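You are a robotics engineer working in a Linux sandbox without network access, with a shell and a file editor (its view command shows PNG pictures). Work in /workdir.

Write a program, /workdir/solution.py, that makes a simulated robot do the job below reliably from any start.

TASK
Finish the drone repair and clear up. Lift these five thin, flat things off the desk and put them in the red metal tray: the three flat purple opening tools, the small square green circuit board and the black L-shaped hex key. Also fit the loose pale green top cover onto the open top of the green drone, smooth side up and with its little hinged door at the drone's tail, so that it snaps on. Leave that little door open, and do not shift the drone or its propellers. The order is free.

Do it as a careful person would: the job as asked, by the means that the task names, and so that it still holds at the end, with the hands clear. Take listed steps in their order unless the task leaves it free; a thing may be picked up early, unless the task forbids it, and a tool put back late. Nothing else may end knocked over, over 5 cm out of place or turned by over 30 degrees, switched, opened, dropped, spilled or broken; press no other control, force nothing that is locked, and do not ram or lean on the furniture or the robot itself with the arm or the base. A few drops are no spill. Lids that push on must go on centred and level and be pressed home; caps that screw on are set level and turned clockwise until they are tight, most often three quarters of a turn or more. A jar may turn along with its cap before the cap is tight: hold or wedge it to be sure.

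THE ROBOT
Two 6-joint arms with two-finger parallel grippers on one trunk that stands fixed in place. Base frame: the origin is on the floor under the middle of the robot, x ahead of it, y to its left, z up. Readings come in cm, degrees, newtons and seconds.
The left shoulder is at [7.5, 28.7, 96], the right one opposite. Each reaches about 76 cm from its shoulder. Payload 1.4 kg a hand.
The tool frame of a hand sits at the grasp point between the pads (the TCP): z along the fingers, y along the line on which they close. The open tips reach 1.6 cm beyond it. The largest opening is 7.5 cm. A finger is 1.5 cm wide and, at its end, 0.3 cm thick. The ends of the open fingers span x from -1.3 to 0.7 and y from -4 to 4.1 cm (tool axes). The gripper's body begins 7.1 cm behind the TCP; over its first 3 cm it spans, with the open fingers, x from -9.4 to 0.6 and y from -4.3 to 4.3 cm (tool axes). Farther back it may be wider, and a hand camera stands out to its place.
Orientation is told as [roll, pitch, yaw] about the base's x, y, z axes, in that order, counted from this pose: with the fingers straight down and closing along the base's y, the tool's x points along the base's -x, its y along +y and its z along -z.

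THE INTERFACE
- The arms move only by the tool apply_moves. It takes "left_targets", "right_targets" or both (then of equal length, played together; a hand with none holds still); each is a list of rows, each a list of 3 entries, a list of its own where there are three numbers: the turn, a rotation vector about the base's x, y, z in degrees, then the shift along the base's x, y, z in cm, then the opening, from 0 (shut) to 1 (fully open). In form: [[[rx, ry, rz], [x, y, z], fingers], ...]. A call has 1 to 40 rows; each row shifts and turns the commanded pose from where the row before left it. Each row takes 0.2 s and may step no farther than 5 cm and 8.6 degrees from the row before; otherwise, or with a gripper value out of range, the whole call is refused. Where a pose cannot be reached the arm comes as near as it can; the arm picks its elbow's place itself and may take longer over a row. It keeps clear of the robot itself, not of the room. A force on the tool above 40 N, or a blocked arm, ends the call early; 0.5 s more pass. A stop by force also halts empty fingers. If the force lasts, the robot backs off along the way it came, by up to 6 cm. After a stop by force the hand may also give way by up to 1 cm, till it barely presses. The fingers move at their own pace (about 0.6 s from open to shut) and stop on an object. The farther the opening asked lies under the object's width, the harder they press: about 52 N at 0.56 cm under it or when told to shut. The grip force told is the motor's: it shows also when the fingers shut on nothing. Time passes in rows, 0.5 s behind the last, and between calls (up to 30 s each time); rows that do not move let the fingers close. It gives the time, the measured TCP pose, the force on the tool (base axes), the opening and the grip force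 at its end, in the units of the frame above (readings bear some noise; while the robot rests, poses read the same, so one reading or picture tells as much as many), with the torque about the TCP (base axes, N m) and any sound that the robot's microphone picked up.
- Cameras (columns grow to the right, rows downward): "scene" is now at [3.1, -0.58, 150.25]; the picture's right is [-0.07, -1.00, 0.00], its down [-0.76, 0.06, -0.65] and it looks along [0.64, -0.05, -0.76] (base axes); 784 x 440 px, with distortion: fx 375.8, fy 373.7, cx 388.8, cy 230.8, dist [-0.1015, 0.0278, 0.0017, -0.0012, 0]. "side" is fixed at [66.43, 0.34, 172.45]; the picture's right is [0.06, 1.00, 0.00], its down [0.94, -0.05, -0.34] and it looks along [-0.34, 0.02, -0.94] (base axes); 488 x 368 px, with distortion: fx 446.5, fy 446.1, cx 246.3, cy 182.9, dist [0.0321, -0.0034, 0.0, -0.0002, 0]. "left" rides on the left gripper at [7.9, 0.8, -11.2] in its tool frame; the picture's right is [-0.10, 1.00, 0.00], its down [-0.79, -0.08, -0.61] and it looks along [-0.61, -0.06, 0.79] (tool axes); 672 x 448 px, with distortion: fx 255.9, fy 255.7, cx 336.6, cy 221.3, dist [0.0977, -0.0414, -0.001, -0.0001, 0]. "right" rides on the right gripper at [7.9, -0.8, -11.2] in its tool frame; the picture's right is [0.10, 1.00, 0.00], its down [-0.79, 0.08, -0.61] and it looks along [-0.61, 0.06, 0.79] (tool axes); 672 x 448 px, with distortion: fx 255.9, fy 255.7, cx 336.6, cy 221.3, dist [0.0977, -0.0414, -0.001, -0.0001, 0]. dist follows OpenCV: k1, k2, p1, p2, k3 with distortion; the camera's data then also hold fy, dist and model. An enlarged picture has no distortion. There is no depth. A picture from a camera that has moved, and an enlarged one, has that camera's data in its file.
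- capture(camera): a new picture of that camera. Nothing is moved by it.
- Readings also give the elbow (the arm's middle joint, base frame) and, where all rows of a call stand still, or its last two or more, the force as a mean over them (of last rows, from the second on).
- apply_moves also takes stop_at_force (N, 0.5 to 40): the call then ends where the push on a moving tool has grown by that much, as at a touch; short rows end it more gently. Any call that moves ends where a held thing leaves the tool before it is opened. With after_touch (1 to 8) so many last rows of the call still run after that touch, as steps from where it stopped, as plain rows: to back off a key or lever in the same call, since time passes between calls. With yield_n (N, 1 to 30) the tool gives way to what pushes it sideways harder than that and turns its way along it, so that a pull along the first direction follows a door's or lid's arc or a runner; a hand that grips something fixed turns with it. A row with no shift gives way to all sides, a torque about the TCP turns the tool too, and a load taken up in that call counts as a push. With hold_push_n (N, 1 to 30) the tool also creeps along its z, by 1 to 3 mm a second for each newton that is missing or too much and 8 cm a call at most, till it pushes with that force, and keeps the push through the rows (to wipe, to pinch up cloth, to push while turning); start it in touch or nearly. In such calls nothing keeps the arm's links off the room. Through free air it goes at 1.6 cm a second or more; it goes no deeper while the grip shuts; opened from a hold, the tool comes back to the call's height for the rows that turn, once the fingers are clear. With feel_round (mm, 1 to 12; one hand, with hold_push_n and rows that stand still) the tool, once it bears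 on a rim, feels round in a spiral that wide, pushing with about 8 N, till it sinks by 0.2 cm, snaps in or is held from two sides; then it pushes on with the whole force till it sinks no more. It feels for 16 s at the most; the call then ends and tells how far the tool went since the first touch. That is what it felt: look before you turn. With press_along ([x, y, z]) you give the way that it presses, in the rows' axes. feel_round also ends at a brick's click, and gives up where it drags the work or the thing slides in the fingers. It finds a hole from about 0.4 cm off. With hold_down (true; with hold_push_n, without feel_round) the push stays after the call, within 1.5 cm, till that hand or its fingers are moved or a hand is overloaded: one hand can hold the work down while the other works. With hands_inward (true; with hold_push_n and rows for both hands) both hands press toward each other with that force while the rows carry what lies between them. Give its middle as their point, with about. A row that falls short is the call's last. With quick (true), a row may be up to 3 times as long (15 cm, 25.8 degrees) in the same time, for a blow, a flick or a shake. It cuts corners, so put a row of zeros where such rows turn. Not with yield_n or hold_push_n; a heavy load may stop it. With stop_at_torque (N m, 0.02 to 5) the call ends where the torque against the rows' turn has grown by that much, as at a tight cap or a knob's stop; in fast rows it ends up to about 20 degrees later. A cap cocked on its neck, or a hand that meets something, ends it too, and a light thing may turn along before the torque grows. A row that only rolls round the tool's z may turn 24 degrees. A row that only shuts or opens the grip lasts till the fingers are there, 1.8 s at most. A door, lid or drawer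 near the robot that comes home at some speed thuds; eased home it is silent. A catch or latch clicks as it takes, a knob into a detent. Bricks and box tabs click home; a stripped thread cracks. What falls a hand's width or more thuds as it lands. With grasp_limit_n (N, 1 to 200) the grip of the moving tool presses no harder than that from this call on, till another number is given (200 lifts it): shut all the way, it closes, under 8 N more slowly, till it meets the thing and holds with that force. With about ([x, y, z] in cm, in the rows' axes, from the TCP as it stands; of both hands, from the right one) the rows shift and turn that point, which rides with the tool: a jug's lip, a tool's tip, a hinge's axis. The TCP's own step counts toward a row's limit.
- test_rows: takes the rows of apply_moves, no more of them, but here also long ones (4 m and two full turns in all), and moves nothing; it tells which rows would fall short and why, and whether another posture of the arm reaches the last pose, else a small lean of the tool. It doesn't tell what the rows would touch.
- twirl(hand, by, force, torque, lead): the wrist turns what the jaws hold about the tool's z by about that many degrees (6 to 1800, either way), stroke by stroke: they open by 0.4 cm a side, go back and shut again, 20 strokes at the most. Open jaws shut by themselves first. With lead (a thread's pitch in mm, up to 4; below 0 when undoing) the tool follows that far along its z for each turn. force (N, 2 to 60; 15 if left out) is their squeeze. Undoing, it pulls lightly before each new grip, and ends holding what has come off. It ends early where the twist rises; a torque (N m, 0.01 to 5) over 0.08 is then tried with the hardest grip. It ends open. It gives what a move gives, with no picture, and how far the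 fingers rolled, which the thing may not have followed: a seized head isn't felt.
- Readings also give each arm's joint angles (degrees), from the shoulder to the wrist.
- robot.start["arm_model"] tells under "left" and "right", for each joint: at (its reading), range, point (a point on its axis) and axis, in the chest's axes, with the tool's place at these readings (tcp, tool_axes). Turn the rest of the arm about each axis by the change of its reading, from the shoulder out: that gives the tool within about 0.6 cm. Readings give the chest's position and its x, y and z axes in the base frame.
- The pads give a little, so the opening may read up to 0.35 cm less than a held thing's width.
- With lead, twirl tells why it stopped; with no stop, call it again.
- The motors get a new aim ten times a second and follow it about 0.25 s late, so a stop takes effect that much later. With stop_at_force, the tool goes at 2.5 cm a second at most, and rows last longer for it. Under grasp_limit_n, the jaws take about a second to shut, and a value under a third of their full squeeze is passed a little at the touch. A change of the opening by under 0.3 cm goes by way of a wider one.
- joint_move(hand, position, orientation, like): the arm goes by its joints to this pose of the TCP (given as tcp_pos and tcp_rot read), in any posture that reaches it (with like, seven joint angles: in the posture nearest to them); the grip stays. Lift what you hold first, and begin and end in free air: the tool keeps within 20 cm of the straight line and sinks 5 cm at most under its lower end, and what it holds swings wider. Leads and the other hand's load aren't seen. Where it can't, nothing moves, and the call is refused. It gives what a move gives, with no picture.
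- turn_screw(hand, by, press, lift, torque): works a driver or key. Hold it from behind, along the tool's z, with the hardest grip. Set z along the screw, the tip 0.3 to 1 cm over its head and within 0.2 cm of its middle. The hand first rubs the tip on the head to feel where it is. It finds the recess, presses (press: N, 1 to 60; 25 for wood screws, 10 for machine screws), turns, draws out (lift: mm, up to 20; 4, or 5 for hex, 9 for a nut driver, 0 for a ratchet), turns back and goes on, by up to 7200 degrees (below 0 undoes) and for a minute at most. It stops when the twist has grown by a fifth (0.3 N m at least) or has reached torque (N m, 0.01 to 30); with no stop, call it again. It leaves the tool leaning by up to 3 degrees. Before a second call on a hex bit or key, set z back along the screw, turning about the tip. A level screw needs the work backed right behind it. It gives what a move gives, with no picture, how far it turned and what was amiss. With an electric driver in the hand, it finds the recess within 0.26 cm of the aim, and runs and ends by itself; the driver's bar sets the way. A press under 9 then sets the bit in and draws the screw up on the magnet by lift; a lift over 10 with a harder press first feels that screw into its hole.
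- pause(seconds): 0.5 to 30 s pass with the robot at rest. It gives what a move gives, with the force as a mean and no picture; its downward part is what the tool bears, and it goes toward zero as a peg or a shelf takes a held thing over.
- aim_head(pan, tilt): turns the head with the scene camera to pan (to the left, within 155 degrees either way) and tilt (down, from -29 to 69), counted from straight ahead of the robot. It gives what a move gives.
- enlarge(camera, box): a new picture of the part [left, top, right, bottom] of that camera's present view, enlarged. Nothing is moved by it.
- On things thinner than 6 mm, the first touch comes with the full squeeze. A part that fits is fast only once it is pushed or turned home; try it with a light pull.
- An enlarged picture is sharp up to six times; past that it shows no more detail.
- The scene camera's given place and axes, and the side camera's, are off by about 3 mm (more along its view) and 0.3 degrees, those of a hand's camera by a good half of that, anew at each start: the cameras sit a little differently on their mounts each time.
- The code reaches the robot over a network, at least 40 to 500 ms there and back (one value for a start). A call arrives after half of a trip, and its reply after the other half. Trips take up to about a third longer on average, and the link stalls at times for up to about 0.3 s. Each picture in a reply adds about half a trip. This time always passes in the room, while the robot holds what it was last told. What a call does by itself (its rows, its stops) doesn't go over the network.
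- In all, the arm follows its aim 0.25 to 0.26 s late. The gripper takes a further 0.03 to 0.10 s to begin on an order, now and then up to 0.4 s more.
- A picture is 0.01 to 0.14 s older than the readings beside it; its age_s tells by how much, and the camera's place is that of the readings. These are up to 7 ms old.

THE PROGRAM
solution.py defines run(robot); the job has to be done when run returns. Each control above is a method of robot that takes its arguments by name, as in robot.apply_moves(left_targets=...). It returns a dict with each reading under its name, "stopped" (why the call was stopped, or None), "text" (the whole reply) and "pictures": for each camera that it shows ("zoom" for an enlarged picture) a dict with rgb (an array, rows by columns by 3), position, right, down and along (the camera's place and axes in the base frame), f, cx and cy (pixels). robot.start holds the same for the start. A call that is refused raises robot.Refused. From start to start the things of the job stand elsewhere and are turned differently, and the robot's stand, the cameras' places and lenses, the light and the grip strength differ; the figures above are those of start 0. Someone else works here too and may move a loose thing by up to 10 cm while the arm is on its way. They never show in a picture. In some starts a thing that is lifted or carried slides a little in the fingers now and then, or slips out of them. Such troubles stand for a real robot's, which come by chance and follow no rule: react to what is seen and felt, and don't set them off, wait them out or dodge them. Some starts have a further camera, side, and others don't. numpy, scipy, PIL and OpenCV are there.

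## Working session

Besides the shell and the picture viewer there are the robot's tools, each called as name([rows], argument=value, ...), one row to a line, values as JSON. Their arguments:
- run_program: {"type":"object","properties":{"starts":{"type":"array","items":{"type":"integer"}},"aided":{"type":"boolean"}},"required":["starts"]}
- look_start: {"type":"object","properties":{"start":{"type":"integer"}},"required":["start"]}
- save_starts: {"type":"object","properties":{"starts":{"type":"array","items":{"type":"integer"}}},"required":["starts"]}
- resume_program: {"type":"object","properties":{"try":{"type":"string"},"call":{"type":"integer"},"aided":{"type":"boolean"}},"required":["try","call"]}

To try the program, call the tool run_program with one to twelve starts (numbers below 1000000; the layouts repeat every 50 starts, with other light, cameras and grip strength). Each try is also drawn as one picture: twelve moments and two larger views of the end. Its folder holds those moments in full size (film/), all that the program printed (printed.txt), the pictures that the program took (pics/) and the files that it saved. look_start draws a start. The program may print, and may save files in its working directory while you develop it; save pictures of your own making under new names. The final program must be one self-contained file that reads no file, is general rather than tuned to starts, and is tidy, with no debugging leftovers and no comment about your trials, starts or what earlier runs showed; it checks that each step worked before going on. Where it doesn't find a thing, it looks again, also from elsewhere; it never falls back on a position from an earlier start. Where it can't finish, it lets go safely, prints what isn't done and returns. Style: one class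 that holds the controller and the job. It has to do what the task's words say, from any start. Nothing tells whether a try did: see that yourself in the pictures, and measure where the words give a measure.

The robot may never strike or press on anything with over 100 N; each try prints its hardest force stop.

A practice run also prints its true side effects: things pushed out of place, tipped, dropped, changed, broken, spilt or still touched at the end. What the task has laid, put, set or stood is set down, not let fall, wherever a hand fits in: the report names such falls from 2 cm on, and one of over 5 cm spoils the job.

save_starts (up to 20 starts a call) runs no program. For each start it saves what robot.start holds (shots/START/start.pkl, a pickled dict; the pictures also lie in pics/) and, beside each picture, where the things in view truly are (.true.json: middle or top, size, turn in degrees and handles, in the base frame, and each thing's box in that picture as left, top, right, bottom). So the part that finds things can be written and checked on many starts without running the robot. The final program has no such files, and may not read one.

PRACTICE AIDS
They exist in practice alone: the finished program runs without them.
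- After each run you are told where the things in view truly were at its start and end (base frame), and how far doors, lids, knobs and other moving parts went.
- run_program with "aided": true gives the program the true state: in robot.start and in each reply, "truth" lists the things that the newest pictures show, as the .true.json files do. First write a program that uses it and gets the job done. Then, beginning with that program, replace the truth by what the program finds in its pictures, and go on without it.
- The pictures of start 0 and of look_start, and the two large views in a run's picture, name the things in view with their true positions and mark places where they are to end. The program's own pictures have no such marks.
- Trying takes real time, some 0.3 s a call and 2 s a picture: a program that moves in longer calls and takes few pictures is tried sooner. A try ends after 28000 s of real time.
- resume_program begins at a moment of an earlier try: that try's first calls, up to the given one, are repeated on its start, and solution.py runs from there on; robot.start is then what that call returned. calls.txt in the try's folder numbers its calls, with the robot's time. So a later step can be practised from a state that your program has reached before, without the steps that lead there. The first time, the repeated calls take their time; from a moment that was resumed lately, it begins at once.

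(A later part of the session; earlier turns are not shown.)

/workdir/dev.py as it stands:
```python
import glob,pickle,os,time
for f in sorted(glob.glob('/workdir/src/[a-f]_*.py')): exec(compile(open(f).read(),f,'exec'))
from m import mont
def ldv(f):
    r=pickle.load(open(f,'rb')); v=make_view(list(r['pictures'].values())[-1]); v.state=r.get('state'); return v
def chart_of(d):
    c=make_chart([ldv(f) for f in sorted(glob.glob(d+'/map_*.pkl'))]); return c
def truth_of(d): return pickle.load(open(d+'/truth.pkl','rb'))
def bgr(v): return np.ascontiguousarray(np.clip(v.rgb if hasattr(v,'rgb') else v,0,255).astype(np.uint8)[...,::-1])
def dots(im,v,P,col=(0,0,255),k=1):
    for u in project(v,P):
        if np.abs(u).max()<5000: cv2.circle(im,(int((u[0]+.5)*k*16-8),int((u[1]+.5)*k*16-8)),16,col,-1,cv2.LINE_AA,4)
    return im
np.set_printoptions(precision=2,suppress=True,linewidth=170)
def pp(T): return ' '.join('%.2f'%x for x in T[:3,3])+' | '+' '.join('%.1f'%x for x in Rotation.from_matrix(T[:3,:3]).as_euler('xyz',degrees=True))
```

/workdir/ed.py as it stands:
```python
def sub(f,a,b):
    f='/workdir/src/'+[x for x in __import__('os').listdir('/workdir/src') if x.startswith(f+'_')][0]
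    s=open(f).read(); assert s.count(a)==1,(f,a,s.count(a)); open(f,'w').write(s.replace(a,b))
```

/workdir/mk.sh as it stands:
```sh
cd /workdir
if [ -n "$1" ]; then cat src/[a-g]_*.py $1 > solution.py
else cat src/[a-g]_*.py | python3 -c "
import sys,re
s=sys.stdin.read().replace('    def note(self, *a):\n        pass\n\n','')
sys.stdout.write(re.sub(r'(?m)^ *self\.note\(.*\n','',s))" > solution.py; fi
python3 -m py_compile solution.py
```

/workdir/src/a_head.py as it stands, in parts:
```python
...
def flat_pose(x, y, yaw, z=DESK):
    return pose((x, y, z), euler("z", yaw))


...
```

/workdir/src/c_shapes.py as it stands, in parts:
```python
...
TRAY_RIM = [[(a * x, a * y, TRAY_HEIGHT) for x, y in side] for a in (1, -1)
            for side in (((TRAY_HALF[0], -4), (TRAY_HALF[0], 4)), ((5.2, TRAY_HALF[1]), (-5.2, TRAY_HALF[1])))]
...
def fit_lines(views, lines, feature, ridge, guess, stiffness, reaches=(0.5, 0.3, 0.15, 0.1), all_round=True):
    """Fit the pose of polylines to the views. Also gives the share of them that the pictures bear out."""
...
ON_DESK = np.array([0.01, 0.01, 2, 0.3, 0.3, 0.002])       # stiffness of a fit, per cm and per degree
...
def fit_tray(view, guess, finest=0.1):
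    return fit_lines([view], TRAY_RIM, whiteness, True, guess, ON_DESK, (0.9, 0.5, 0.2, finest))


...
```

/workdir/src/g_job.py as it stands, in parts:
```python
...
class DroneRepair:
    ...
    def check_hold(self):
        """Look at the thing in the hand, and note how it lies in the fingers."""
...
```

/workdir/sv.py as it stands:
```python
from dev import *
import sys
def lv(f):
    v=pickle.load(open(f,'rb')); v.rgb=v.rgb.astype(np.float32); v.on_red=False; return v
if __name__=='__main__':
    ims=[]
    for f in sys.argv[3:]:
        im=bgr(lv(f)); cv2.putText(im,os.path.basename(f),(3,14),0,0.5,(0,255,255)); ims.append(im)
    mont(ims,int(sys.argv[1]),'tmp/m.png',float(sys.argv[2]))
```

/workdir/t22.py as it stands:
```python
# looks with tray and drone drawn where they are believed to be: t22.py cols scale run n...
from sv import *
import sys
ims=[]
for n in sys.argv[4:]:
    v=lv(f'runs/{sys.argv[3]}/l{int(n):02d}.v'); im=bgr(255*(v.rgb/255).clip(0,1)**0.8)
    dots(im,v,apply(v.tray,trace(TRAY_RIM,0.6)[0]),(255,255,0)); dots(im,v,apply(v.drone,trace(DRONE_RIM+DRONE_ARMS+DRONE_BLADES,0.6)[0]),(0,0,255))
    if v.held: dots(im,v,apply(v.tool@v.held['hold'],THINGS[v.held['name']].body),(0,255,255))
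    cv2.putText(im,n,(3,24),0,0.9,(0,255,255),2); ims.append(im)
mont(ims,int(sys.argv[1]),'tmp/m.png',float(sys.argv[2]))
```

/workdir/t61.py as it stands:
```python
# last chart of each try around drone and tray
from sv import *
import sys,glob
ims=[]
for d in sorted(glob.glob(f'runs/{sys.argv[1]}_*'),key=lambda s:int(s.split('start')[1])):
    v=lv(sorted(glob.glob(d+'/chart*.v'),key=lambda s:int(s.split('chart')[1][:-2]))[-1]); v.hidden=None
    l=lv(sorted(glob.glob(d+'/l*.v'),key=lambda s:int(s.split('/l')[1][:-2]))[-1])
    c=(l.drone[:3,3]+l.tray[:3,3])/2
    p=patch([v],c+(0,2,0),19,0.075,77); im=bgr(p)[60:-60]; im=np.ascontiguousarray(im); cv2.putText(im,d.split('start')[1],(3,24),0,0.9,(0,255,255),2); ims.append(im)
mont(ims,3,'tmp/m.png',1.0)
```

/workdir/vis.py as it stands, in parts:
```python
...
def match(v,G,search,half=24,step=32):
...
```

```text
truly, at the start (base frame, cm): hex key middle [46.6, -29.1, 75.2], turned -172.0 degrees; red battery tray top [52.9, -7.7, 75.2], turned -64.0 degrees; wide opening wedge middle [51.9, -17.3, 75.2], turned 86.0 degrees; pry tool middle [60.7, -20.9, 75.2], turned -71.0 degrees; steel case opener middle [60.9, -27.6, 75.2], turned 154.0 degrees; spare motor board middle [50.7, -33.9, 75.1], turned 91.0 degrees; camera drone middle [47.7, 8.3, 77.0], turned -101.0 degrees; rear right second propeller blade middle [37.4, -2.6, 78.0], turned to -0.0 degrees (shut 0.0, open 360.0); rear right motor middle [38.1, 0.6, 77.4], turned to 0.0 degrees (shut 0.0, open 360.0); rear right first propeller blade middle [40.8, 0.1, 78.0], turned to 0.0 degrees (shut 0.0, open 360.0); rear right drone arm middle [39.7, 2.5, 76.5], turned to 0.0 degrees (shut 0.0, open 100.0); chipped propeller blade middle [39.0, 16.0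, 78.1], turned to -0.0 degrees (shut 0.0, open 360.0); rear left first propeller blade middle [41.0, 15.9, 78.0], turned to 0.0 degrees (shut 0.0, open 360.0); rear left motor middle [40.6, 18.6, 77.4], turned to 0.0 degrees (shut 0.0, open 360.0); rear left drone arm middle [41.6, 16.5, 76.5], turned to 0.0 degrees (shut 0.0, open 100.0); front right motor middle [50.7, -1.0, 79.5], turned to 0.0 degrees (shut 0.0, open 360.0)
truly, at the end (base frame, cm): hex key middle [54.1, -11.2, 75.4], turned -172.0 degrees; red battery tray top [53.0, -7.6, 75.2], turned -64.0 degrees; wide opening wedge middle [54.3, -7.8, 75.4], turned 109.0 degrees; pry tool middle [53.5, -7.1, 75.7], turned -21.0 degrees; steel case opener middle [55.9, -6.5, 75.7], turned 167.0 degrees; spare motor board middle [51.7, -9.7, 76.0], turned -158.0 degrees; camera drone middle [47.8, 8.3, 77.0], turned -101.0 degrees; chipped propeller blade middle [39.0, 16.0, 78.1], turned to 0.0 degrees (shut 0.0, open 360.0); rear left first propeller blade middle [41.0, 15.9, 78.0], turned to 0.0 degrees (shut 0.0, open 360.0); rear left drone arm middle [41.6, 16.5, 76.5], turned to 0.0 degrees (shut 0.0, open 100.0)
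truly, parts that move: rear right second propeller blade turns from 0 (shut) to 360 (open) degrees: -0 at the start, -0 to -0 on the way, -0 at the end; rear right motor turns from 0 (shut) to 360 (open) degrees: 0 at the start, 0 to 0 on the way, 0 at the end; rear right first propeller blade turns from 0 (shut) to 360 (open) degrees: 0 at the start, 0 to 0 on the way, 0 at the end; rear right drone arm turns from 0 (shut) to 100 (open) degrees: 0 at the start, 0 to 0 on the way, 0 at the end; chipped propeller blade turns from 0 (shut) to 360 (open) degrees: -0 at the start, -0 to -0 on the way, 0 at the end; rear left first propeller blade turns from 0 (shut) to 360 (open) degrees: 0 at the start, 0 to 0 on the way, 0 at the end; rear left motor turns from 0 (shut) to 360 (open) degrees: 0 at the start, 0 to 0 on the way, 0 at the end; rear left drone arm turns from 0 (shut) to 100 (open) degrees: 0 at the start, 0 to 0 on the way, 0 at the end
Setback: the right hand has fallen short
Setback: the right hand has fallen short
Done: the five things are in the tray and the cover is on the drone.
snapped True t 400.8 cpu 53

start 113: the program ran to its end; ended at 445 s after 262 calls; force stops 0; side effects: none; picture: runs/051_start113/film.png
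truly, at the start (base frame, cm): hex key middle [38.3, -25.9, 75.2], turned -165.0 degrees; red battery tray top [44.3, -2.3, 75.2], turned 18.0 degrees; wide opening wedge middle [41.5, -17.1, 75.2], turned -99.0 degrees; pry tool middle [33.1, -16.7, 75.2], turned -175.0 degrees; steel case opener middle [49.9, -26.3, 75.2], turned 119.0 degrees; spare motor board middle [40.9, -37.1, 75.1], turned 121.0 degrees; camera drone middle [37.6, 14.9, 77.0], turned 170.0 degrees; front right first propeller blade middle [28.5, 9.3, 80.1], turned to -0.0 degrees (shut 0.0, open 360.0); front right second propeller blade middle [25.2, 11.7, 80.1], turned to -0.0 degrees (shut 0.0, open 360.0); front right motor middle [28.4, 11.8, 79.5], turned to 0.0 degrees (shut 0.0, open 360.0); front right drone arm middle [29.8, 12.1, 78.1], turned to 0.0 degrees (shut 0.0, open 100.0); drone camera middle [37.0, 8.4, 77.1], turned to 0.0 degrees (shut 0.0, open -85.0); front left second propeller blade middle [43.3, 11.1, 80.2], turned to 0.0 degrees (shut 0.0, open 360.0); front left first propeller blade middle [44.3, 10.9, 80.0], turned to 0.0 degrees (shut 0.0, open 360.0); front left motor middle [45.8, 9.3, 79.5], turned to -0.0 degrees (shut 0.0, open 360.0); front left drone arm middle [44.6, 10.0, 78.1], turned to 0.0 degrees (shut 0.0, open 100.0)
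truly, at the end (base frame, cm): hex key middle [45.3, -2.0, 75.4], turned -60.0 degrees; red battery tray top [44.3, -2.3, 75.2], turned 18.0 degrees; wide opening wedge middle [45.1, -1.4, 75.4], turned -157.0 degrees; pry tool middle [43.1, -3.2, 75.4], turned 24.0 degrees; steel case opener middle [44.0, 0.2, 75.8], turned 83.0 degrees; spare motor board middle [44.7, -4.6, 75.8], turned 22.0 degrees; camera drone middle [37.5, 14.9, 77.0], turned 170.0 degrees; rear right second propeller blade middle [26.5, 25.1, 78.0], turned to -0.2 degrees (shut 0.0, open 360.0); rear right first propeller blade middle [29.2, 21.7, 78.0], turned to 0.2 degrees (shut 0.0, open 360.0); rear right drone arm middle [31.6, 22.9, 76.5], turned to 0.0 degrees (shut 0.0, open 100.0); battery door middle [38.6, 21.0, 79.5], turned to 0.1 degrees (shut 75.0, open 0.0); chipped propeller blade middle [45.1, 23.8, 78.1], turned to 0.0 degrees (shut 0.0, open 360.0); front right second propeller blade middle [25.2, 11.7, 80.1], turned to -0.1 degrees (shut 0.0, open 360.0); screw of the front right first propeller blade middle [28.6, 11.7, 80.2], turned 167.0 degrees; rear left first propeller blade middle [45.0, 21.8, 78.0], turned to 0.1 degrees (shut 0.0, open 360.0); front right motor middle [28.4, 11.8, 79.5], turned to 0.0 degrees (shut 0.0, open 360.0)
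truly, parts that move: front right first propeller blade turns from 0 (shut) to 360 (open) degrees: -0 at the start, -0 to -0 on the way, -0 at the end; front right second propeller blade turns from 0 (shut) to 360 (open) degrees: -0 at the start, -0.1 to -0 on the way, -0.1 at the end; front right motor turns from 0 (shut) to 360 (open) degrees: 0 at the start, 0 to 0 on the way, 0 at the end; front right drone arm turns from 0 (shut) to 100 (open) degrees: 0 at the start, 0 to 0 on the way, 0 at the end; drone camera turns from 0 (shut) to -85 (open) degrees: 0 at the start, 0 to 0 on the way, 0 at the end; front left second propeller blade turns from 0 (shut) to 360 (open) degrees: 0 at the start, 0 to 0.1 on the way, 0.1 at the end; front left first propeller blade turns from 0 (shut) to 360 (open) degrees: 0 at the start, 0 to 0.1 on the way, 0.1 at the end; front left motor turns from 0 (shut) to 360 (open) degrees: -0 at the start, -0 to -0 on the way, 0 at the end
Done: the five things are in the tray and the cover is on the drone.
snapped True t 440.3 cpu 49

start 114: the program ran to its end; ended at 330 s after 246 calls; force stops 0; side effects: none; picture: runs/051_start114/film.png
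truly, at the start (base frame, cm): hex key middle [38.7, -32.1, 75.2], turned -13.0 degrees; red battery tray top [52.0, -6.9, 75.2], turned 76.0 degrees; wide opening wedge middle [38.2, -11.3, 75.2], turned -1.0 degrees; pry tool middle [50.2, -16.9, 75.2], turned 74.0 degrees; steel case opener middle [54.6, -27.5, 75.2], turned -110.0 degrees; spare motor board middle [52.7, -34.5, 75.1], turned -130.0 degrees; camera drone middle [42.8, 9.5, 77.0], turned 132.0 degrees; front right first propeller blade middle [32.2, 10.6, 80.1], turned to -0.0 degrees (shut 0.0, open 360.0); front right second propeller blade middle [31.1, 14.6, 80.1], turned to -0.0 degrees (shut 0.0, open 360.0); front right motor middle [33.7, 12.7, 79.5], turned to 0.0 degrees (shut 0.0, open 360.0); front right drone arm middle [35.0, 12.1, 78.1], turned to 0.0 degrees (shut 0.0, open 100.0); drone camera middle [38.4, 4.7, 77.1], turned to 0.0 degrees (shut 0.0, open -85.0); front left second propeller blade middle [45.1, 3.0, 80.2], turned to 0.0 degrees (shut 0.0, open 360.0); front left first propeller blade middle [45.6, 2.2, 80.0], turned to 0.0 degrees (shut 0.0, open 360.0); front left motor middle [45.9, 0.0, 79.5], turned to -0.0 degrees (shut 0.0, open 360.0); front left drone arm middle [45.4, 1.3, 78.1], turned to 0.0 degrees (shut 0.0, open 100.0)
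truly, at the end (base frame, cm): hex key middle [51.2, -9.3, 75.4], turned 143.0 degrees; red battery tray top [52.0, -6.9, 75.2], turned 76.0 degrees; wide opening wedge middle [51.1, -5.9, 75.8], turned -37.0 degrees; pry tool middle [53.4, -6.2, 75.7], turned 127.0 degrees; steel case opener middle [53.2, -6.3, 76.1], turned -143.0 degrees; spare motor board middle [49.0, -7.6, 76.1], turned -11.0 degrees; camera drone middle [42.9, 9.5, 77.0], turned 131.0 degrees; rear right second propeller blade middle [40.6, 24.3, 78.0], turned to 0.6 degrees (shut 0.0, open 360.0); front right second propeller blade middle [31.2, 14.7, 80.1], turned to 0.6 degrees (shut 0.0, open 360.0); screw of the rear right second propeller blade middle [42.0, 22.0, 78.1], turned 128.0 degrees; rear right first propeller blade middle [40.7, 20.0, 78.0], turned to -0.3 degrees (shut 0.0, open 360.0); screw of the rear right first propeller blade middle [42.9, 21.7, 78.1], turned 128.0 degrees; rear right motor middle [42.7, 21.8, 77.4], turned to 0.0 degrees (shut 0.0, open 360.0); screw of the front right first propeller blade middle [33.9, 12.6, 80.2], turned 128.0 degrees; front right motor middle [33.8, 12.8, 79.5], turned to 0.1 degrees (shut 0.0, open 360.0); rear right drone arm middle [43.2, 19.4, 76.5], turned to 0.0 degrees (shut 0.0, open 100.0)
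truly, parts that move: front right first propeller blade turns from 0 (shut) to 360 (open) degrees: -0 at the start, -0 to -0 on the way, -0 at the end; front right second propeller blade turns from 0 (shut) to 360 (open) degrees: -0 at the start, -0 to 0.6 on the way, 0.6 at the end; front right motor turns from 0 (shut) to 360 (open) degrees: 0 at the start, 0 to 0.1 on the way, 0.1 at the end; front right drone arm turns from 0 (shut) to 100 (open) degrees: 0 at the start, 0 to 0.1 on the way, 0 at the end; drone camera turns from 0 (shut) to -85 (open) degrees: 0 at the start, 0 to 0 on the way, 0 at the end; front left second propeller blade turns from 0 (shut) to 360 (open) degrees: 0 at the start, 0 to 0.5 on the way, 0.5 at the end; front left first propeller blade turns from 0 (shut) to 360 (open) degrees: 0 at the start, 0 to 0.4 on the way, 0.4 at the end; front left motor turns from 0 (shut) to 360 (open) degrees: -0 at the start, -0 to 0.1 on the way, 0 at the end
Done: the five things are in the tray and the cover is on the drone.
snapped True t 329.0 cpu 48
```

```bash
cd /workdir; python3 t61.py 051; grep -B2 -A3 "SHORT" runs/051_start111/log.txt | cut -c1-520
```

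```text
 145 L21 hold pry tool 0.98 [-1.08 -0.02 0.04 | 0.1 -0.0 1.7]
 145 L21 tray 0.45 [-0.22 0.07 0.04 | -0.0 0.1 0.4]
 148 L21 SHORT [56.13 -4.24 77.10 | -180.0 30.0 -158.0] [57.47 -3.43 79.83 | 179.4 33.7 -158.3] [27.57 59.13 61.23 26.92 93.19  2.  ] t: 148.1
left_tcp_pos: [20.05, 47.17, 99.91]
left_tcp_rot: [-0.5, 0.4, 0.1]
left_force: [-0.6, -0.4, -0.3]
--
right joints allow a turn about 
 148 L21 SETBACK the right hand has fallen short
 150 L21 SHORT [57.47 -3.43 84.57 | 179.4 33.7 -158.3] [54.20 -5.18 79.64 | -179.7 25.0 -157.8] [27.53 57.77 61.48 36.74 93.18  1.96] t: 149.9
left_tcp_pos: [20.05, 47.17, 99.91]
left_tcp_rot: [-0.5, 0.4, 0.1]
left_force: [-0.5, -0.7, 0.3]
```

View /workdir/tmp/m.png

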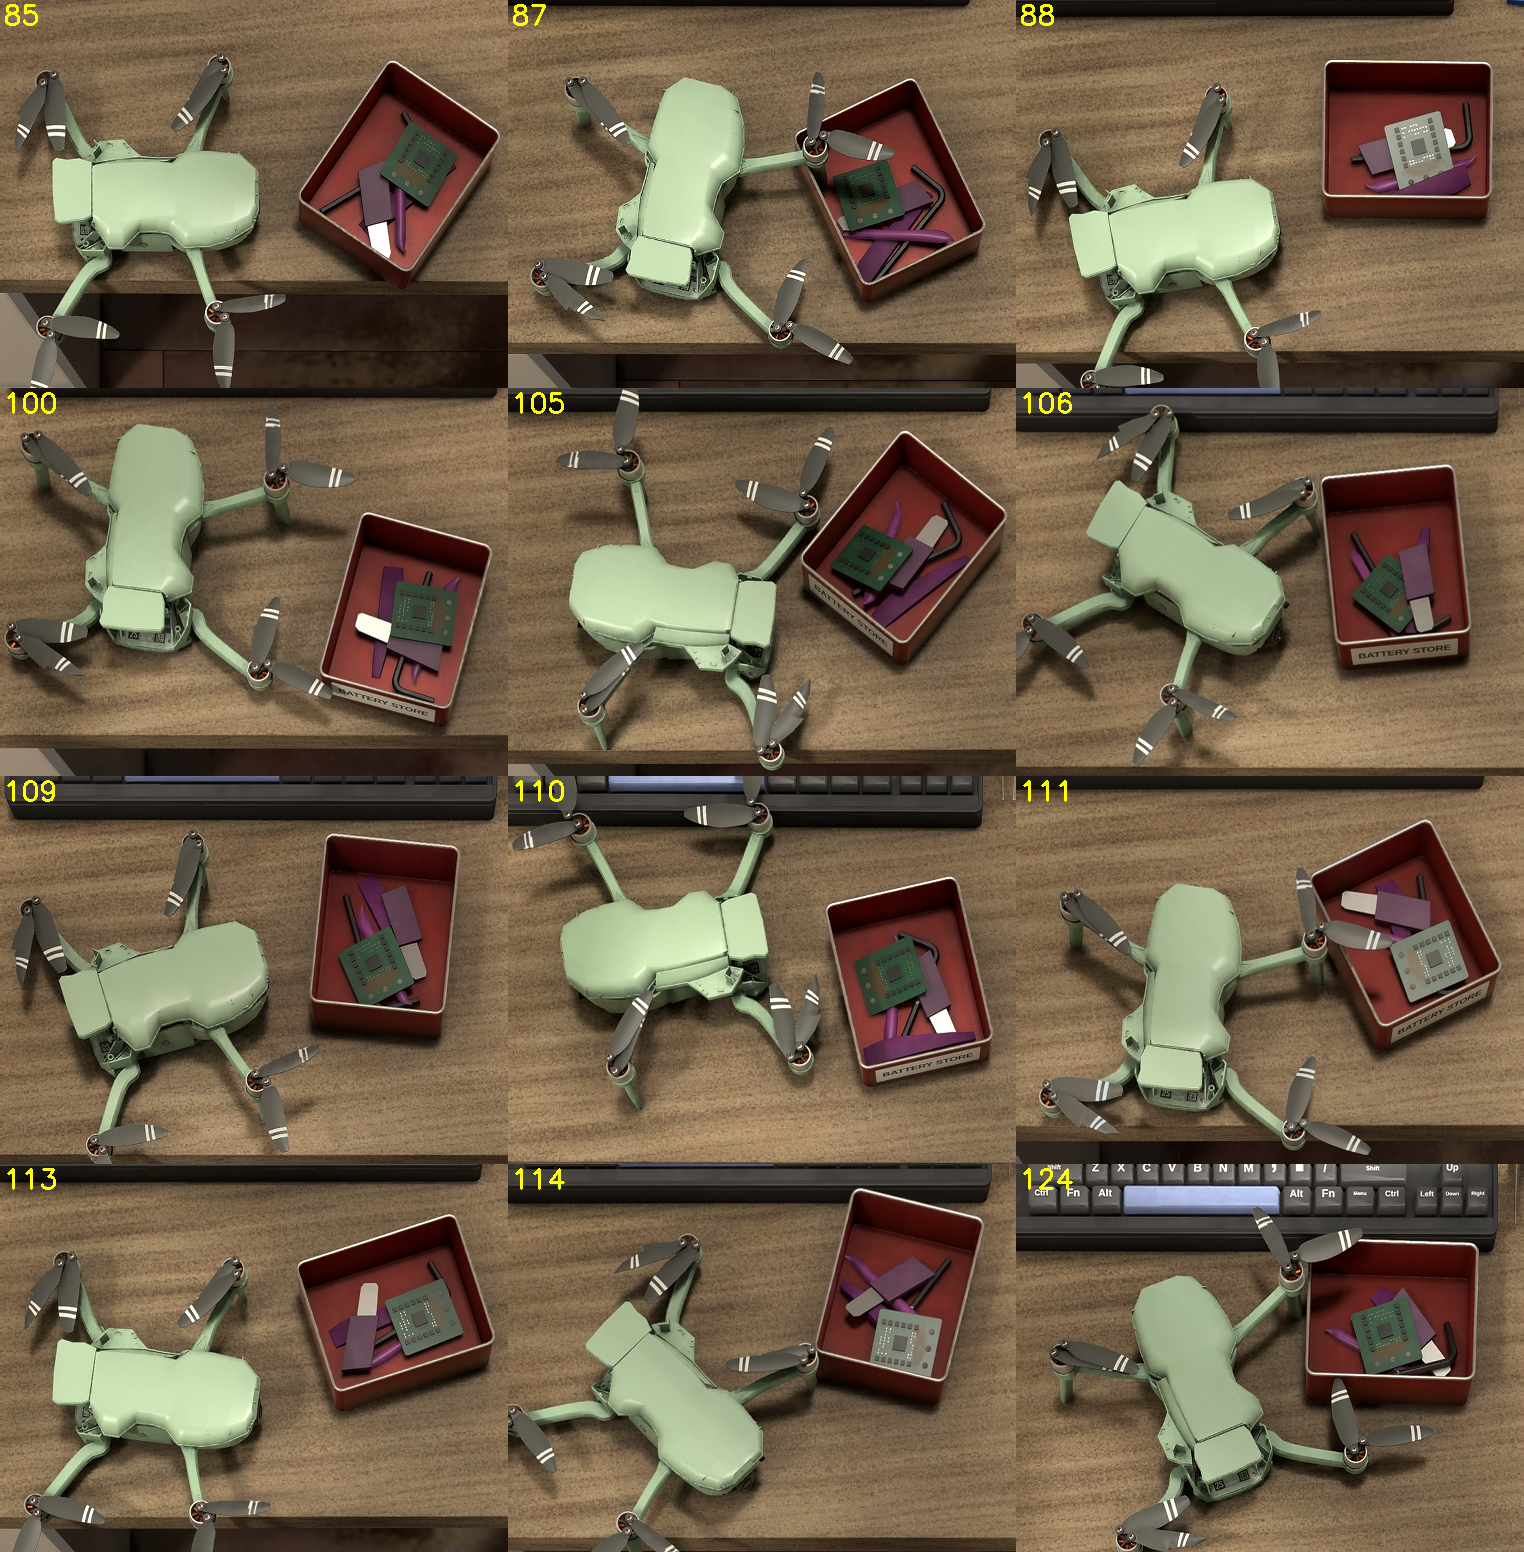

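```bash
cd /workdir; grep -E "^ +[0-9]+ L(1[7-9]|2[0-4]) " runs/051_start111/log.txt | cut -c1-170; python3 t22.py 2 1 051_start111 20 21
```

```text
 117 L17 spot pry tool 0.96 [60.69 -20.51 75.00 | 0.0 0.0 23.2]
 124 L17 touch pry tool [61.47 -20.22 76.71 | -180.0 30.4 -156.9] F [-2.7, -0.5, 6.7]
 125 L17 shut pry tool 0.78 [61.82 -20.10 76.72 | -179.8 31.2 -156.6] F [-3.2, -1.2, 4.4]
 125 L18 hold pry tool 0.96 [0.28 0.01 -0.01 | -0.0 0.0 -0.4]
 128 L19 hold pry tool 0.95 [0.04 -0.06 -0.00 | 0.0 -0.0 0.1]
 130 L19 low [58.98 -13.87 76.59 | -0.3 -0.8 26.2]
 134 L20 hold pry tool 1.03 [0.74 0.06 0.01 | 0.0 0.0 -0.3]
 134 L20 tray 0.41 [1.39 -0.04 -0.05 | -0.1 0.0 -0.3]
 134 L20 berth 1.11 [56.13 -4.24 76.90 | -180.0 30.0 -158.0]
 139 L20 gently [56.25 -4.07 81.42 | 0.2 -0.7 21.6]
 145 L21 hold pry tool 0.98 [-1.08 -0.02 0.04 | 0.1 -0.0 1.7]
 145 L21 tray 0.45 [-0.22 0.07 0.04 | -0.0 0.1 0.4]
 148 L21 SHORT [56.13 -4.24 77.10 | -180.0 30.0 -158.0] [57.47 -3.43 79.83 | 179.4 33.7 -158.3] [27.57 59.13 61.23 26.92 93.19  2.  ] t: 148.1
 148 L21 SETBACK the right hand has fallen short
 150 L21 SHORT [57.47 -3.43 84.57 | 179.4 33.7 -158.3] [54.20 -5.18 79.64 | -179.7 25.0 -157.8] [27.53 57.77 61.48 36.74 93.18  1.96] t: 149.9
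 172 L22 stock tray 0.96 [52.93 -7.20 75.02 | -0.1 -0.2 26.2]
 172 L22 stock drone 0.99 [47.77 8.81 75.00 | -0.0 -0.1 -7.8]
 172 L22 stock case opener 1.00 [60.95 -27.16 75.00 | 0.0 0.0 -117.3]
 172 L22 stock board 0.98 [50.60 -33.40 75.00 | 0.0 0.0 0.0]
 172 L22 stock pry tool 0.95 [61.19 -20.47 75.00 | 0.0 0.0 22.7]
 172 L22 stock cover 0.91 [52.08 25.76 75.00 | -0.0 -0.0 -87.4]
 172 L22 plan pry tool right 61.46 -20.35 75.22 h23 t30 s0 op2.5 cost 2.4/4.7 -> 54.31 -6.87 76.32 h75 t30 s0
 184 L23 spot pry tool 0.95 [61.22 -20.57 75.00 | 0.0 0.0 22.6]
 192 L24 spot pry tool 0.94 [61.21 -20.59 75.00 | 0.0 0.0 22.1]
 197 L24 touch pry tool [60.93 -20.73 76.69 | -179.9 30.4 -157.7] F [-4.2, -1.8, 6.4]
 199 L24 shut pry tool 0.77 [61.50 -20.61 76.72 | -179.5 32.0 -157.7] F [-1.0, 0.4, 4.5]
```

View /workdir/tmp/m.png

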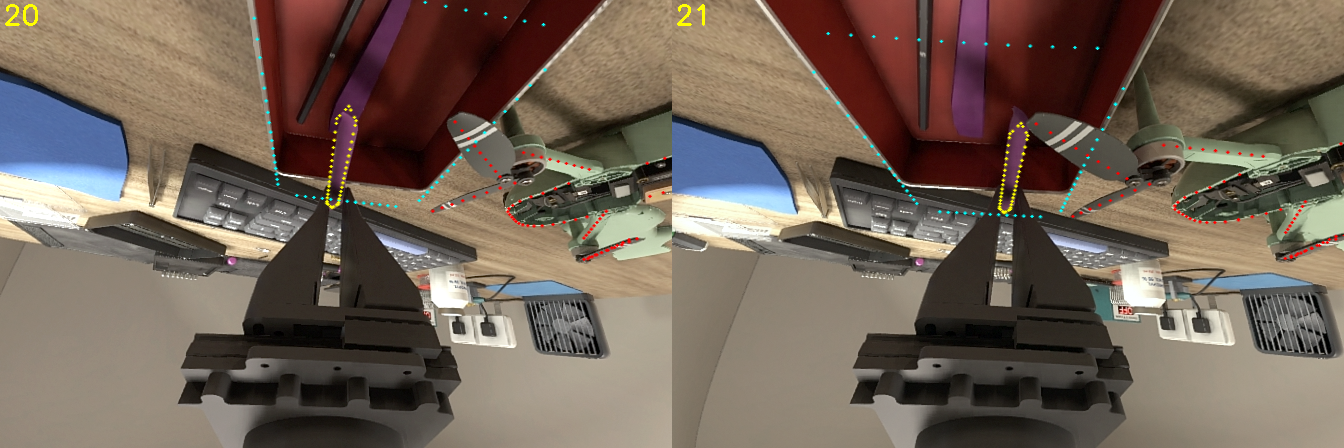

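```bash
cd /workdir; grep -E " tray " runs/051_start111/log.txt | grep -v "in tray" | head -8 | cut -c1-120; cat > t76.py <<'E'
import glob,re,numpy as np
n=0
for f in sorted(glob.glob('runs/04[4-9]*/log.txt')+glob.glob('runs/05*/log.txt')):
    for l in open(f):
        m=re.match(r' *\d+ L(\d+) tray (\S+) \[(\S+) (\S+) \S+ \| \S+ \S+ (\S+)\]',l)
        if m:
            n+=1; s,x,y,a=map(float,m.groups()[1:])
            if s<0.6 or np.hypot(x,y)>0.4 or abs(a)>2: print(f[5:-8],m[1],s,x,y,a)
print(n)
E
python3 t76.py
```

```text
   8 L00 stock tray 0.94 [52.91 -7.22 75.02 | -0.2 -0.2 26.3]
  46 L06 tray 0.58 [-0.25 -0.02 0.03 | 0.0 -0.2 -0.1]
  51 L07 tray 0.58 [-0.13 0.01 0.00 | -0.0 -0.0 0.0]
  88 L13 tray 0.72 [0.24 -0.04 0.02 | 0.0 -0.1 -0.6]
  94 L14 tray 0.48 [2.47 0.12 0.01 | -0.0 0.1 0.9]
 134 L20 tray 0.41 [1.39 -0.04 -0.05 | -0.1 0.0 -0.3]
 145 L21 tray 0.45 [-0.22 0.07 0.04 | -0.0 0.1 0.4]
 172 L22 stock tray 0.96 [52.93 -7.20 75.02 | -0.1 -0.2 26.2]
044_start102 13 0.79 0.53 -0.02 0.1
044_start103 34 0.56 0.0 -0.02 0.2
044_start76 25 0.55 -0.02 0.01 0.0
045_start61 07 0.76 -0.4 -0.05 0.1
045_start61 30 0.65 -1.35 -0.05 0.2
045_start61 36 0.48 0.55 0.0 0.6
045_start61 37 0.91 0.74 0.01 -0.5
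047_start112 27 0.5 0.11 0.04 0.2
048_start107 39 0.53 1.42 0.04 0.1
048_start107 40 0.78 -1.49 0.04 0.1
048_start86 27 0.95 -0.43 0.15 -0.6
048_start86 34 0.76 1.26 -0.06 0.4
048_start86 35 0.88 -1.22 -0.06 -0.2
049_start80 34 0.44 -0.7 -0.05 0.3
049_start80 35 0.71 0.63 0.06 -0.3
051_start106 14 0.87 -0.7 -0.01 -0.7
051_start106 43 0.8 -0.73 -0.05 0.2
051_start111 06 0.58 -0.25 -0.02 -0.1
051_start111 07 0.58 -0.13 0.01 0.0
051_start111 14 0.48 2.47 0.12 0.9
051_start111 20 0.41 1.39 -0.04 -0.3
051_start111 21 0.45 -0.22 0.07 0.4
526
```

```bash
cd /workdir; cat > t77.py <<'E'
from sv import *
import glob,re
from multiprocessing import Pool
cv2.setNumThreads(1)
def wide(v,g): return fit_lines([v],TRAY_RIM,whiteness,True,g,ON_DESK,(0.9,0.5,0.2,0.1))
def tight(v,g,k=0.01,r=(0.2,0.1)): return fit_lines([v],TRAY_RIM,whiteness,True,g,np.array([k,k,2,0.3,0.3,0.002]),r)
def mix(v,g,k=0.01,r=(0.2,0.1),b=0.2):
    t,w=tight(v,g,k,r),wide(v,g); return w if w[1]>t[1]+b else t
V={'wide':wide,'mix':mix,'mix k.1':lambda v,g:mix(v,g,0.1),'mix r.3':lambda v,g:mix(v,g,0.01,(0.3,0.15,0.1)),'mix b.1':lambda v,g:mix(v,g,b=0.1)}
def one(f):
    out=[];cur={}
    for l in open(f):
        m=re.match(r' *\d+ L(\d+) stock tray (\S+) \[(\S+) (\S+) \S+ \| \S+ \S+ (\S+)\]',l)
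        if m: ref=flat_pose(float(m[3]),float(m[4]),float(m[5])); cur={k:ref for k in V}
        m=re.match(r' *\d+ L(\d+) tray ',l)
        if m and cur:
            v=lv(f[:-7]+'l%s.v'%m[1]); row=[]
            for k in V:
                cur[k],s=V[k](v,cur[k]); row+=[np.linalg.norm((cur[k]-ref)[:2,3]),s]
            out.append((f[5:-8]+' '+m[1],row))
    return out
R=sum(Pool(2).map(one,sorted(glob.glob('runs/04[4-9]*/log.txt')+glob.glob('runs/051*/log.txt'))),[])
A=np.array([r[1] for r in R])
for i,k in enumerate(V): print(k,'dev pct',np.percentile(A[:,2*i],[50,90,99,100]),'score pct',np.percentile(A[:,2*i+1],[0,1,10,50]))
for n,r in R:
    if r[2]>0.5 or r[3]<0.5: print(n,np.array(r))
E
python3 t77.py
```

```text
wide dev pct [0.07 0.17 0.71 1.35] score pct [0.45 0.56 0.7  0.84]
mix dev pct [0.06 0.14 0.24 1.36] score pct [0.5  0.56 0.7  0.84]
mix k.1 dev pct [0.06 0.14 0.23 0.34] score pct [0.44 0.56 0.7  0.84]
mix r.3 dev pct [0.07 0.15 0.35 1.36] score pct [0.47 0.61 0.7  0.84]
mix b.1 dev pct [0.06 0.14 0.24 1.36] score pct [0.5  0.56 0.7  0.84]
048_start86 34 [1.35 0.75 1.36 0.77 0.12 0.73 1.36 0.77 1.36 0.77]
```

```bash
cd /workdir; cat > tmp/e3.py <<'E'
from ed import sub
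sub('c','''def find_tray(view, centre, radius):
''','''def follow_tray(view, tray):
    """Fit the tray where it was, unless it has clearly moved: from low down, edges behind it pass for its far rim."""
    near = fit_lines([view], TRAY_RIM, whiteness, True, tray, ON_DESK * (10, 10, 1, 1, 1, 1), (0.2, 0.1))
    moved = fit_tray(view, tray)
    return moved if moved[1] > near[1] + 0.2 else near


def find_tray(view, centre, radius):
''')
sub('g','''        tray, score = fit_tray(view, self.tray)
''','''        tray, score = follow_tray(view, self.tray)
''')
sub('g','''fit_tray(self.check_hold(), self.tray)''','''follow_tray(self.check_hold(), self.tray)''')
E
PYTHONPATH=. python3 tmp/e3.py; sh mk.sh xdbg.py; grep -B4 -A1 "SETBACK" runs/051_start100/log.txt runs/051_start106/log.txt -h | cut -c1-150
```

```text
 171 L23 spot case opener 0.98 [57.17 -10.03 75.00 | 0.0 0.0 80.7]
 179 L24 spot case opener 0.93 [57.19 -9.96 75.00 | 0.0 0.0 80.5]
 185 L24 touch case opener [57.34 -9.17 76.55 | 179.7 -15.3 80.7] F [-2.8, -2.7, 5.0]
 188 L24 shut case opener 0.02 [57.46 -9.08 76.52 | 179.9 -15.9 80.6] F [-6.4, -1.7, 5.3]
 189 L24 SETBACK the fingers missed the case opener
 199 L24 stock tray 1.00 [43.04 -1.84 75.04 | -0.2 0.4 164.8]
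--
   8 L00 stock hex key 0.80 [42.72 -20.23 75.00 | 0.0 0.0 -107.7]
   8 L00 stock cover 0.66 [52.14 35.47 75.00 | -0.0 0.0 -87.8]
  22 L01 plan hex key right 42.51 -20.90 75.15 h72 t20 s0 op2.3 cost 1.6/2.8 -> 52.95 4.63 76.05 h30 t30 s0
  27 L02 spot hex key 0.03 [42.92 -20.22 75.00 | 0.0 0.0 -107.0]
  27 L02 SETBACK the hex key is no longer where it was
  34 L02 stock tray 1.00 [53.79 3.95 75.00 | 0.1 0.1 5.8]
--
 150 L18 shut pry tool 0.83 [55.52 -18.36 76.46 | 179.8 21.0 178.4] F [1.3, 0.0, 6.1]
 150 L19 hold pry tool 0.86 [-0.42 -0.17 0.01 | -0.1 -0.0 -5.3]
 153 L20 hold pry tool 0.85 [0.02 0.01 -0.00 | -0.0 -0.0 -0.2]
 156 L20 EVENT None stopped in row 8 (right hand): the held thing left the tool; the commanded pose is now the measured one 53.29 -5.52 76.88 h15 t26 
 156 L20 SETBACK the right arm stopped in row 8 (right hand): the held thing left the tool; the commanded pose is now the measured one
 164 L20 stock tray 1.00 [53.79 3.95 75.00 | 0.1 0.2 5.8]
```

run_program(starts=[111,176,115,119,121,122,123,125,127,128,132,136])

```text
start 111: the program ran to its end; ended at 352 s after 256 calls; force stops 0; side effects: none; picture: runs/052_start111/film.png
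truly, at the start (base frame, cm): hex key middle [46.6, -29.1, 75.2], turned -172.0 degrees; red battery tray top [52.9, -7.7, 75.2], turned -64.0 degrees; wide opening wedge middle [51.9, -17.3, 75.2], turned 86.0 degrees; pry tool middle [60.7, -20.9, 75.2], turned -71.0 degrees; steel case opener middle [60.9, -27.6, 75.2], turned 154.0 degrees; spare motor board middle [50.7, -33.9, 75.1], turned 91.0 degrees; camera drone middle [47.7, 8.3, 77.0], turned -101.0 degrees; rear right second propeller blade middle [37.4, -2.6, 78.0], turned to -0.0 degrees (shut 0.0, open 360.0); rear right motor middle [38.1, 0.6, 77.4], turned to 0.0 degrees (shut 0.0, open 360.0); rear right first propeller blade middle [40.8, 0.1, 78.0], turned to 0.0 degrees (shut 0.0, open 360.0); rear right drone arm middle [39.7, 2.5, 76.5], turned to 0.0 degrees (shut 0.0, open 100.0); chipped propeller blade middle [39.0, 16.0, 78.1], turned to -0.0 degrees (shut 0.0, open 360.0); rear left first propeller blade middle [41.0, 15.9, 78.0], turned to 0.0 degrees (shut 0.0, open 360.0); rear left motor middle [40.6, 18.6, 77.4], turned to 0.0 degrees (shut 0.0, open 360.0); rear left drone arm middle [41.6, 16.5, 76.5], turned to 0.0 degrees (shut 0.0, open 100.0); front right motor middle [50.7, -1.0, 79.5], turned to 0.0 degrees (shut 0.0, open 360.0)
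truly, at the end (base frame, cm): hex key middle [54.4, -10.3, 75.4], turned -173.0 degrees; red battery tray top [52.9, -7.7, 75.2], turned -64.0 degrees; wide opening wedge middle [53.8, -6.9, 75.4], turned 117.0 degrees; pry tool middle [54.9, -7.4, 75.8], turned -21.0 degrees; steel case opener middle [49.8, -8.8, 75.8], turned -156.0 degrees; spare motor board middle [54.8, -8.2, 76.2], turned 61.0 degrees; camera drone middle [47.6, 8.3, 77.0], turned -101.0 degrees; chipped propeller blade middle [38.9, 16.0, 78.1], turned to 0.4 degrees (shut 0.0, open 360.0); rear left first propeller blade middle [40.9, 15.9, 78.0], turned to 0.4 degrees (shut 0.0, open 360.0); rear left drone arm middle [41.5, 16.5, 76.5], turned to 0.0 degrees (shut 0.0, open 100.0)
truly, parts that move: rear right second propeller blade turns from 0 (shut) to 360 (open) degrees: -0 at the start, -0 to -0 on the way, -0 at the end; rear right motor turns from 0 (shut) to 360 (open) degrees: 0 at the start, 0 to 0 on the way, 0 at the end; rear right first propeller blade turns from 0 (shut) to 360 (open) degrees: 0 at the start, 0 to 0 on the way, 0 at the end; rear right drone arm turns from 0 (shut) to 100 (open) degrees: 0 at the start, 0 to 0 on the way, 0 at the end; chipped propeller blade turns from 0 (shut) to 360 (open) degrees: -0 at the start, -0 to 0.4 on the way, 0.4 at the end; rear left first propeller blade turns from 0 (shut) to 360 (open) degrees: 0 at the start, 0 to 0.4 on the way, 0.4 at the end; rear left motor turns from 0 (shut) to 360 (open) degrees: 0 at the start, 0 to 0.2 on the way, 0.2 at the end; rear left drone arm turns from 0 (shut) to 100 (open) degrees: 0 at the start, 0 to 0 on the way, 0 at the end
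Done: the five things are in the tray and the cover is on the drone.
snapped True t 350.4 cpu 49

start 176: the program ran to its end; ended at 476 s after 287 calls; force stops 0; side effects: none; picture: runs/052_start176/film.png
truly, at the start (base frame, cm): hex key middle [42.7, -11.8, 75.2], turned 161.0 degrees; red battery tray top [46.5, 2.2, 75.2], turned 90.0 degrees; wide opening wedge middle [59.2, -11.8, 75.2], turned -179.0 degrees; pry tool middle [46.3, -22.0, 75.2], turned -154.0 degrees; steel case opener middle [52.7, -26.6, 75.2], turned 81.0 degrees; spare motor board middle [54.2, -18.1, 75.1], turned 72.0 degrees; camera drone middle [46.9, 15.8, 77.1], turned -106.0 degrees; rear right second propeller blade middle [35.5, 6.0, 78.2], turned to -0.2 degrees (shut 0.0, open 360.0); rear right motor middle [36.6, 9.1, 77.5], turned to 0.5 degrees (shut 0.0, open 360.0); rear right first propeller blade middle [39.2, 8.6, 78.1], turned to 4.3 degrees (shut 0.0, open 360.0); rear right drone arm middle [38.3, 10.8, 76.6], turned to 0.0 degrees (shut 0.0, open 100.0); front right second propeller blade middle [48.7, 3.3, 80.3], turned to -0.3 degrees (shut 0.0, open 360.0); front right motor middle [49.0, 6.4, 79.7], turned to 0.1 degrees (shut 0.0, open 360.0); chipped propeller blade middle [38.9, 24.4, 78.0], turned to -0.0 degrees (shut 0.0, open 360.0); front right drone arm middle [48.8, 7.8, 78.3], turned to 0.0 degrees (shut 0.0, open 100.0); rear left first propeller blade middle [40.9, 24.1, 77.9], turned to 0.2 degrees (shut 0.0, open 360.0)
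truly, at the end (base frame, cm): hex key middle [46.5, 1.4, 75.4], turned -30.0 degrees; red battery tray top [46.5, 2.2, 75.2], turned 90.0 degrees; wide opening wedge middle [44.8, 5.5, 75.9], turned -103.0 degrees; pry tool middle [44.0, 3.1, 75.7], turned 127.0 degrees; steel case opener middle [43.7, 0.4, 75.7], turned 139.0 degrees; spare motor board middle [43.8, 4.6, 75.8], turned 96.0 degrees; camera drone middle [46.8, 15.9, 77.1], turned -106.0 degrees; chipped propeller blade middle [38.8, 24.4, 78.0], turned to -0.1 degrees (shut 0.0, open 360.0); rear left first propeller blade middle [40.8, 24.1, 77.9], turned to 0.2 degrees (shut 0.0, open 360.0); rear left drone arm middle [41.4, 24.6, 76.5], turned to 0.0 degrees (shut 0.0, open 100.0); battery door middle [40.9, 17.6, 79.5], turned to 0.1 degrees (shut 75.0, open 0.0); front left first propeller blade middle [51.5, 22.1, 80.0], turned to 0.0 degrees (shut 0.0, open 360.0); front left second propeller blade middle [51.1, 21.3, 80.2], turned to 0.1 degrees (shut 0.0, open 360.0); screw of the front left first propeller blade middle [53.4, 23.9, 80.1], turned -109.0 degrees; front left motor middle [53.2, 23.5, 79.5], turned to -0.1 degrees (shut 0.0, open 360.0); screw of the front left second propeller blade middle [53.4, 23.0, 80.2], turned -109.0 degrees
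truly, parts that move: rear right second propeller blade turns from 0 (shut) to 360 (open) degrees: -0.2 at the start, -0.2 to -0.2 on the way, -0.2 at the end; rear right motor turns from 0 (shut) to 360 (open) degrees: 0.5 at the start, 0.5 to 0.5 on the way, 0.5 at the end; rear right first propeller blade turns from 0 (shut) to 360 (open) degrees: 4.3 at the start, 4.3 to 4.3 on the way, 4.3 at the end; rear right drone arm turns from 0 (shut) to 100 (open) degrees: 0 at the start, 0 to 0 on the way, -0 at the end; front right second propeller blade turns from 0 (shut) to 360 (open) degrees: -0.3 at the start, -0.3 to -0.3 on the way, -0.3 at the end; front right motor turns from 0 (shut) to 360 (open) degrees: 0.1 at the start, 0.1 to 0.1 on the way, 0.1 at the end; chipped propeller blade turns from 0 (shut) to 360 (open) degrees: -0 at the start, -0.1 to -0 on the way, -0.1 at the end; front right drone arm turns from 0 (shut) to 100 (open) degrees: 0 at the start, 0 to 0 on the way, -0 at the end
Setback: the case opener is no longer where it was
Done: the five things are in the tray and the cover is on the drone.
snapped True t 472.5 cpu 61

start 115: the program ran to its end; ended at 359 s after 226 calls; force stops 0; side effects: none; picture: runs/052_start115/film.png
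truly, at the start (base frame, cm): hex key middle [40.3, -19.3, 75.2], turned 17.0 degrees; red battery tray top [42.2, -2.2, 75.2], turned 97.0 degrees; wide opening wedge middle [49.2, -12.0, 75.2], turned -92.0 degrees; pry tool middle [51.1, -18.7, 75.2], turned 138.0 degrees; steel case opener middle [52.1, -25.2, 75.2], turned 62.0 degrees; spare motor board middle [41.5, -30.7, 75.1], turned -76.0 degrees; camera drone middle [44.5, 13.2, 77.0], turned 154.0 degrees; front right second propeller blade middle [31.8, 13.7, 80.1], turned to -0.0 degrees (shut 0.0, open 360.0); front right first propeller blade middle [34.3, 10.3, 80.1], turned to -0.0 degrees (shut 0.0, open 360.0); front right motor middle [34.8, 12.9, 79.5], turned to 0.0 degrees (shut 0.0, open 360.0); front right drone arm middle [36.3, 12.8, 78.1], turned to 0.0 degrees (shut 0.0, open 100.0); drone camera middle [42.2, 7.2, 77.1], turned to 0.0 degrees (shut 0.0, open -85.0); rear right first propeller blade middle [38.5, 22.2, 78.0], turned to 0.0 degrees (shut 0.0, open 360.0); red battery tray middle [42.2, -2.2, 76.7], turned 97.0 degrees; front left second propeller blade middle [49.0, 8.1, 80.2], turned to 0.0 degrees (shut 0.0, open 360.0); rear right second propeller blade middle [36.8, 26.2, 78.0], turned to -0.0 degrees (shut 0.0, open 360.0)
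truly, at the end (base frame, cm): hex key middle [42.0, -3.6, 75.4], turned 151.0 degrees; red battery tray top [42.2, -2.2, 75.2], turned 97.0 degrees; wide opening wedge middle [40.4, -1.0, 75.9], turned -35.0 degrees; pry tool middle [43.0, 0.3, 75.4], turned 85.0 degrees; steel case opener middle [39.3, -4.7, 75.6], turned -111.0 degrees; spare motor board middle [44.0, -3.2, 75.8], turned 15.0 degrees; camera drone middle [44.6, 13.2, 77.0], turned 153.0 degrees; rear right second propeller blade middle [36.9, 26.1, 78.0], turned to 0.2 degrees (shut 0.0, open 360.0); screw of the rear right first propeller blade middle [40.0, 24.5, 78.1], turned 150.0 degrees; rear right motor middle [39.8, 24.5, 77.4], turned to -0.0 degrees (shut 0.0, open 360.0); rear right first propeller blade middle [38.6, 22.1, 78.0], turned to -0.1 degrees (shut 0.0, open 360.0); rear right drone arm middle [41.2, 22.5, 76.5], turned to 0.0 degrees (shut 0.0, open 100.0); front right second propeller blade middle [31.8, 13.6, 80.1], turned to 0.2 degrees (shut 0.0, open 360.0); screw of the front right second propeller blade middle [34.2, 12.5, 80.2], turned 150.0 degrees; screw of the front right first propeller blade middle [35.1, 12.7, 80.2], turned 150.0 degrees; front right motor middle [34.9, 12.8, 79.5], turned to 0.1 degrees (shut 0.0, open 360.0)
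truly, parts that move: front right second propeller blade turns from 0 (shut) to 360 (open) degrees: -0 at the start, -0 to 0.2 on the way, 0.2 at the end; front right first propeller blade turns from 0 (shut) to 360 (open) degrees: -0 at the start, -0 to -0 on the way, -0 at the end; front right motor turns from 0 (shut) to 360 (open) degrees: 0 at the start, 0 to 0.1 on the way, 0.1 at the end; front right drone arm turns from 0 (shut) to 100 (open) degrees: 0 at the start, 0 to 0.1 on the way, 0 at the end; drone camera turns from 0 (shut) to -85 (open) degrees: 0 at the start, 0 to 0 on the way, 0 at the end; rear right first propeller blade turns from 0 (shut) to 360 (open) degrees: 0 at the start, -0.1 to 0 on the way, -0.1 at the end; front left second propeller blade turns from 0 (shut) to 360 (open) degrees: 0 at the start, 0 to 0 on the way, 0 at the end; rear right second propeller blade turns from 0 (shut) to 360 (open) degrees: -0 at the start, -0 to 0.2 on the way, 0.2 at the end
Done: the five things are in the tray and the cover is on the drone.
snapped True t 355.9 cpu 52

start 119: the program ran to its end; ended at 345 s after 243 calls; force stops 0; side effects: none; picture: runs/052_start119/film.png
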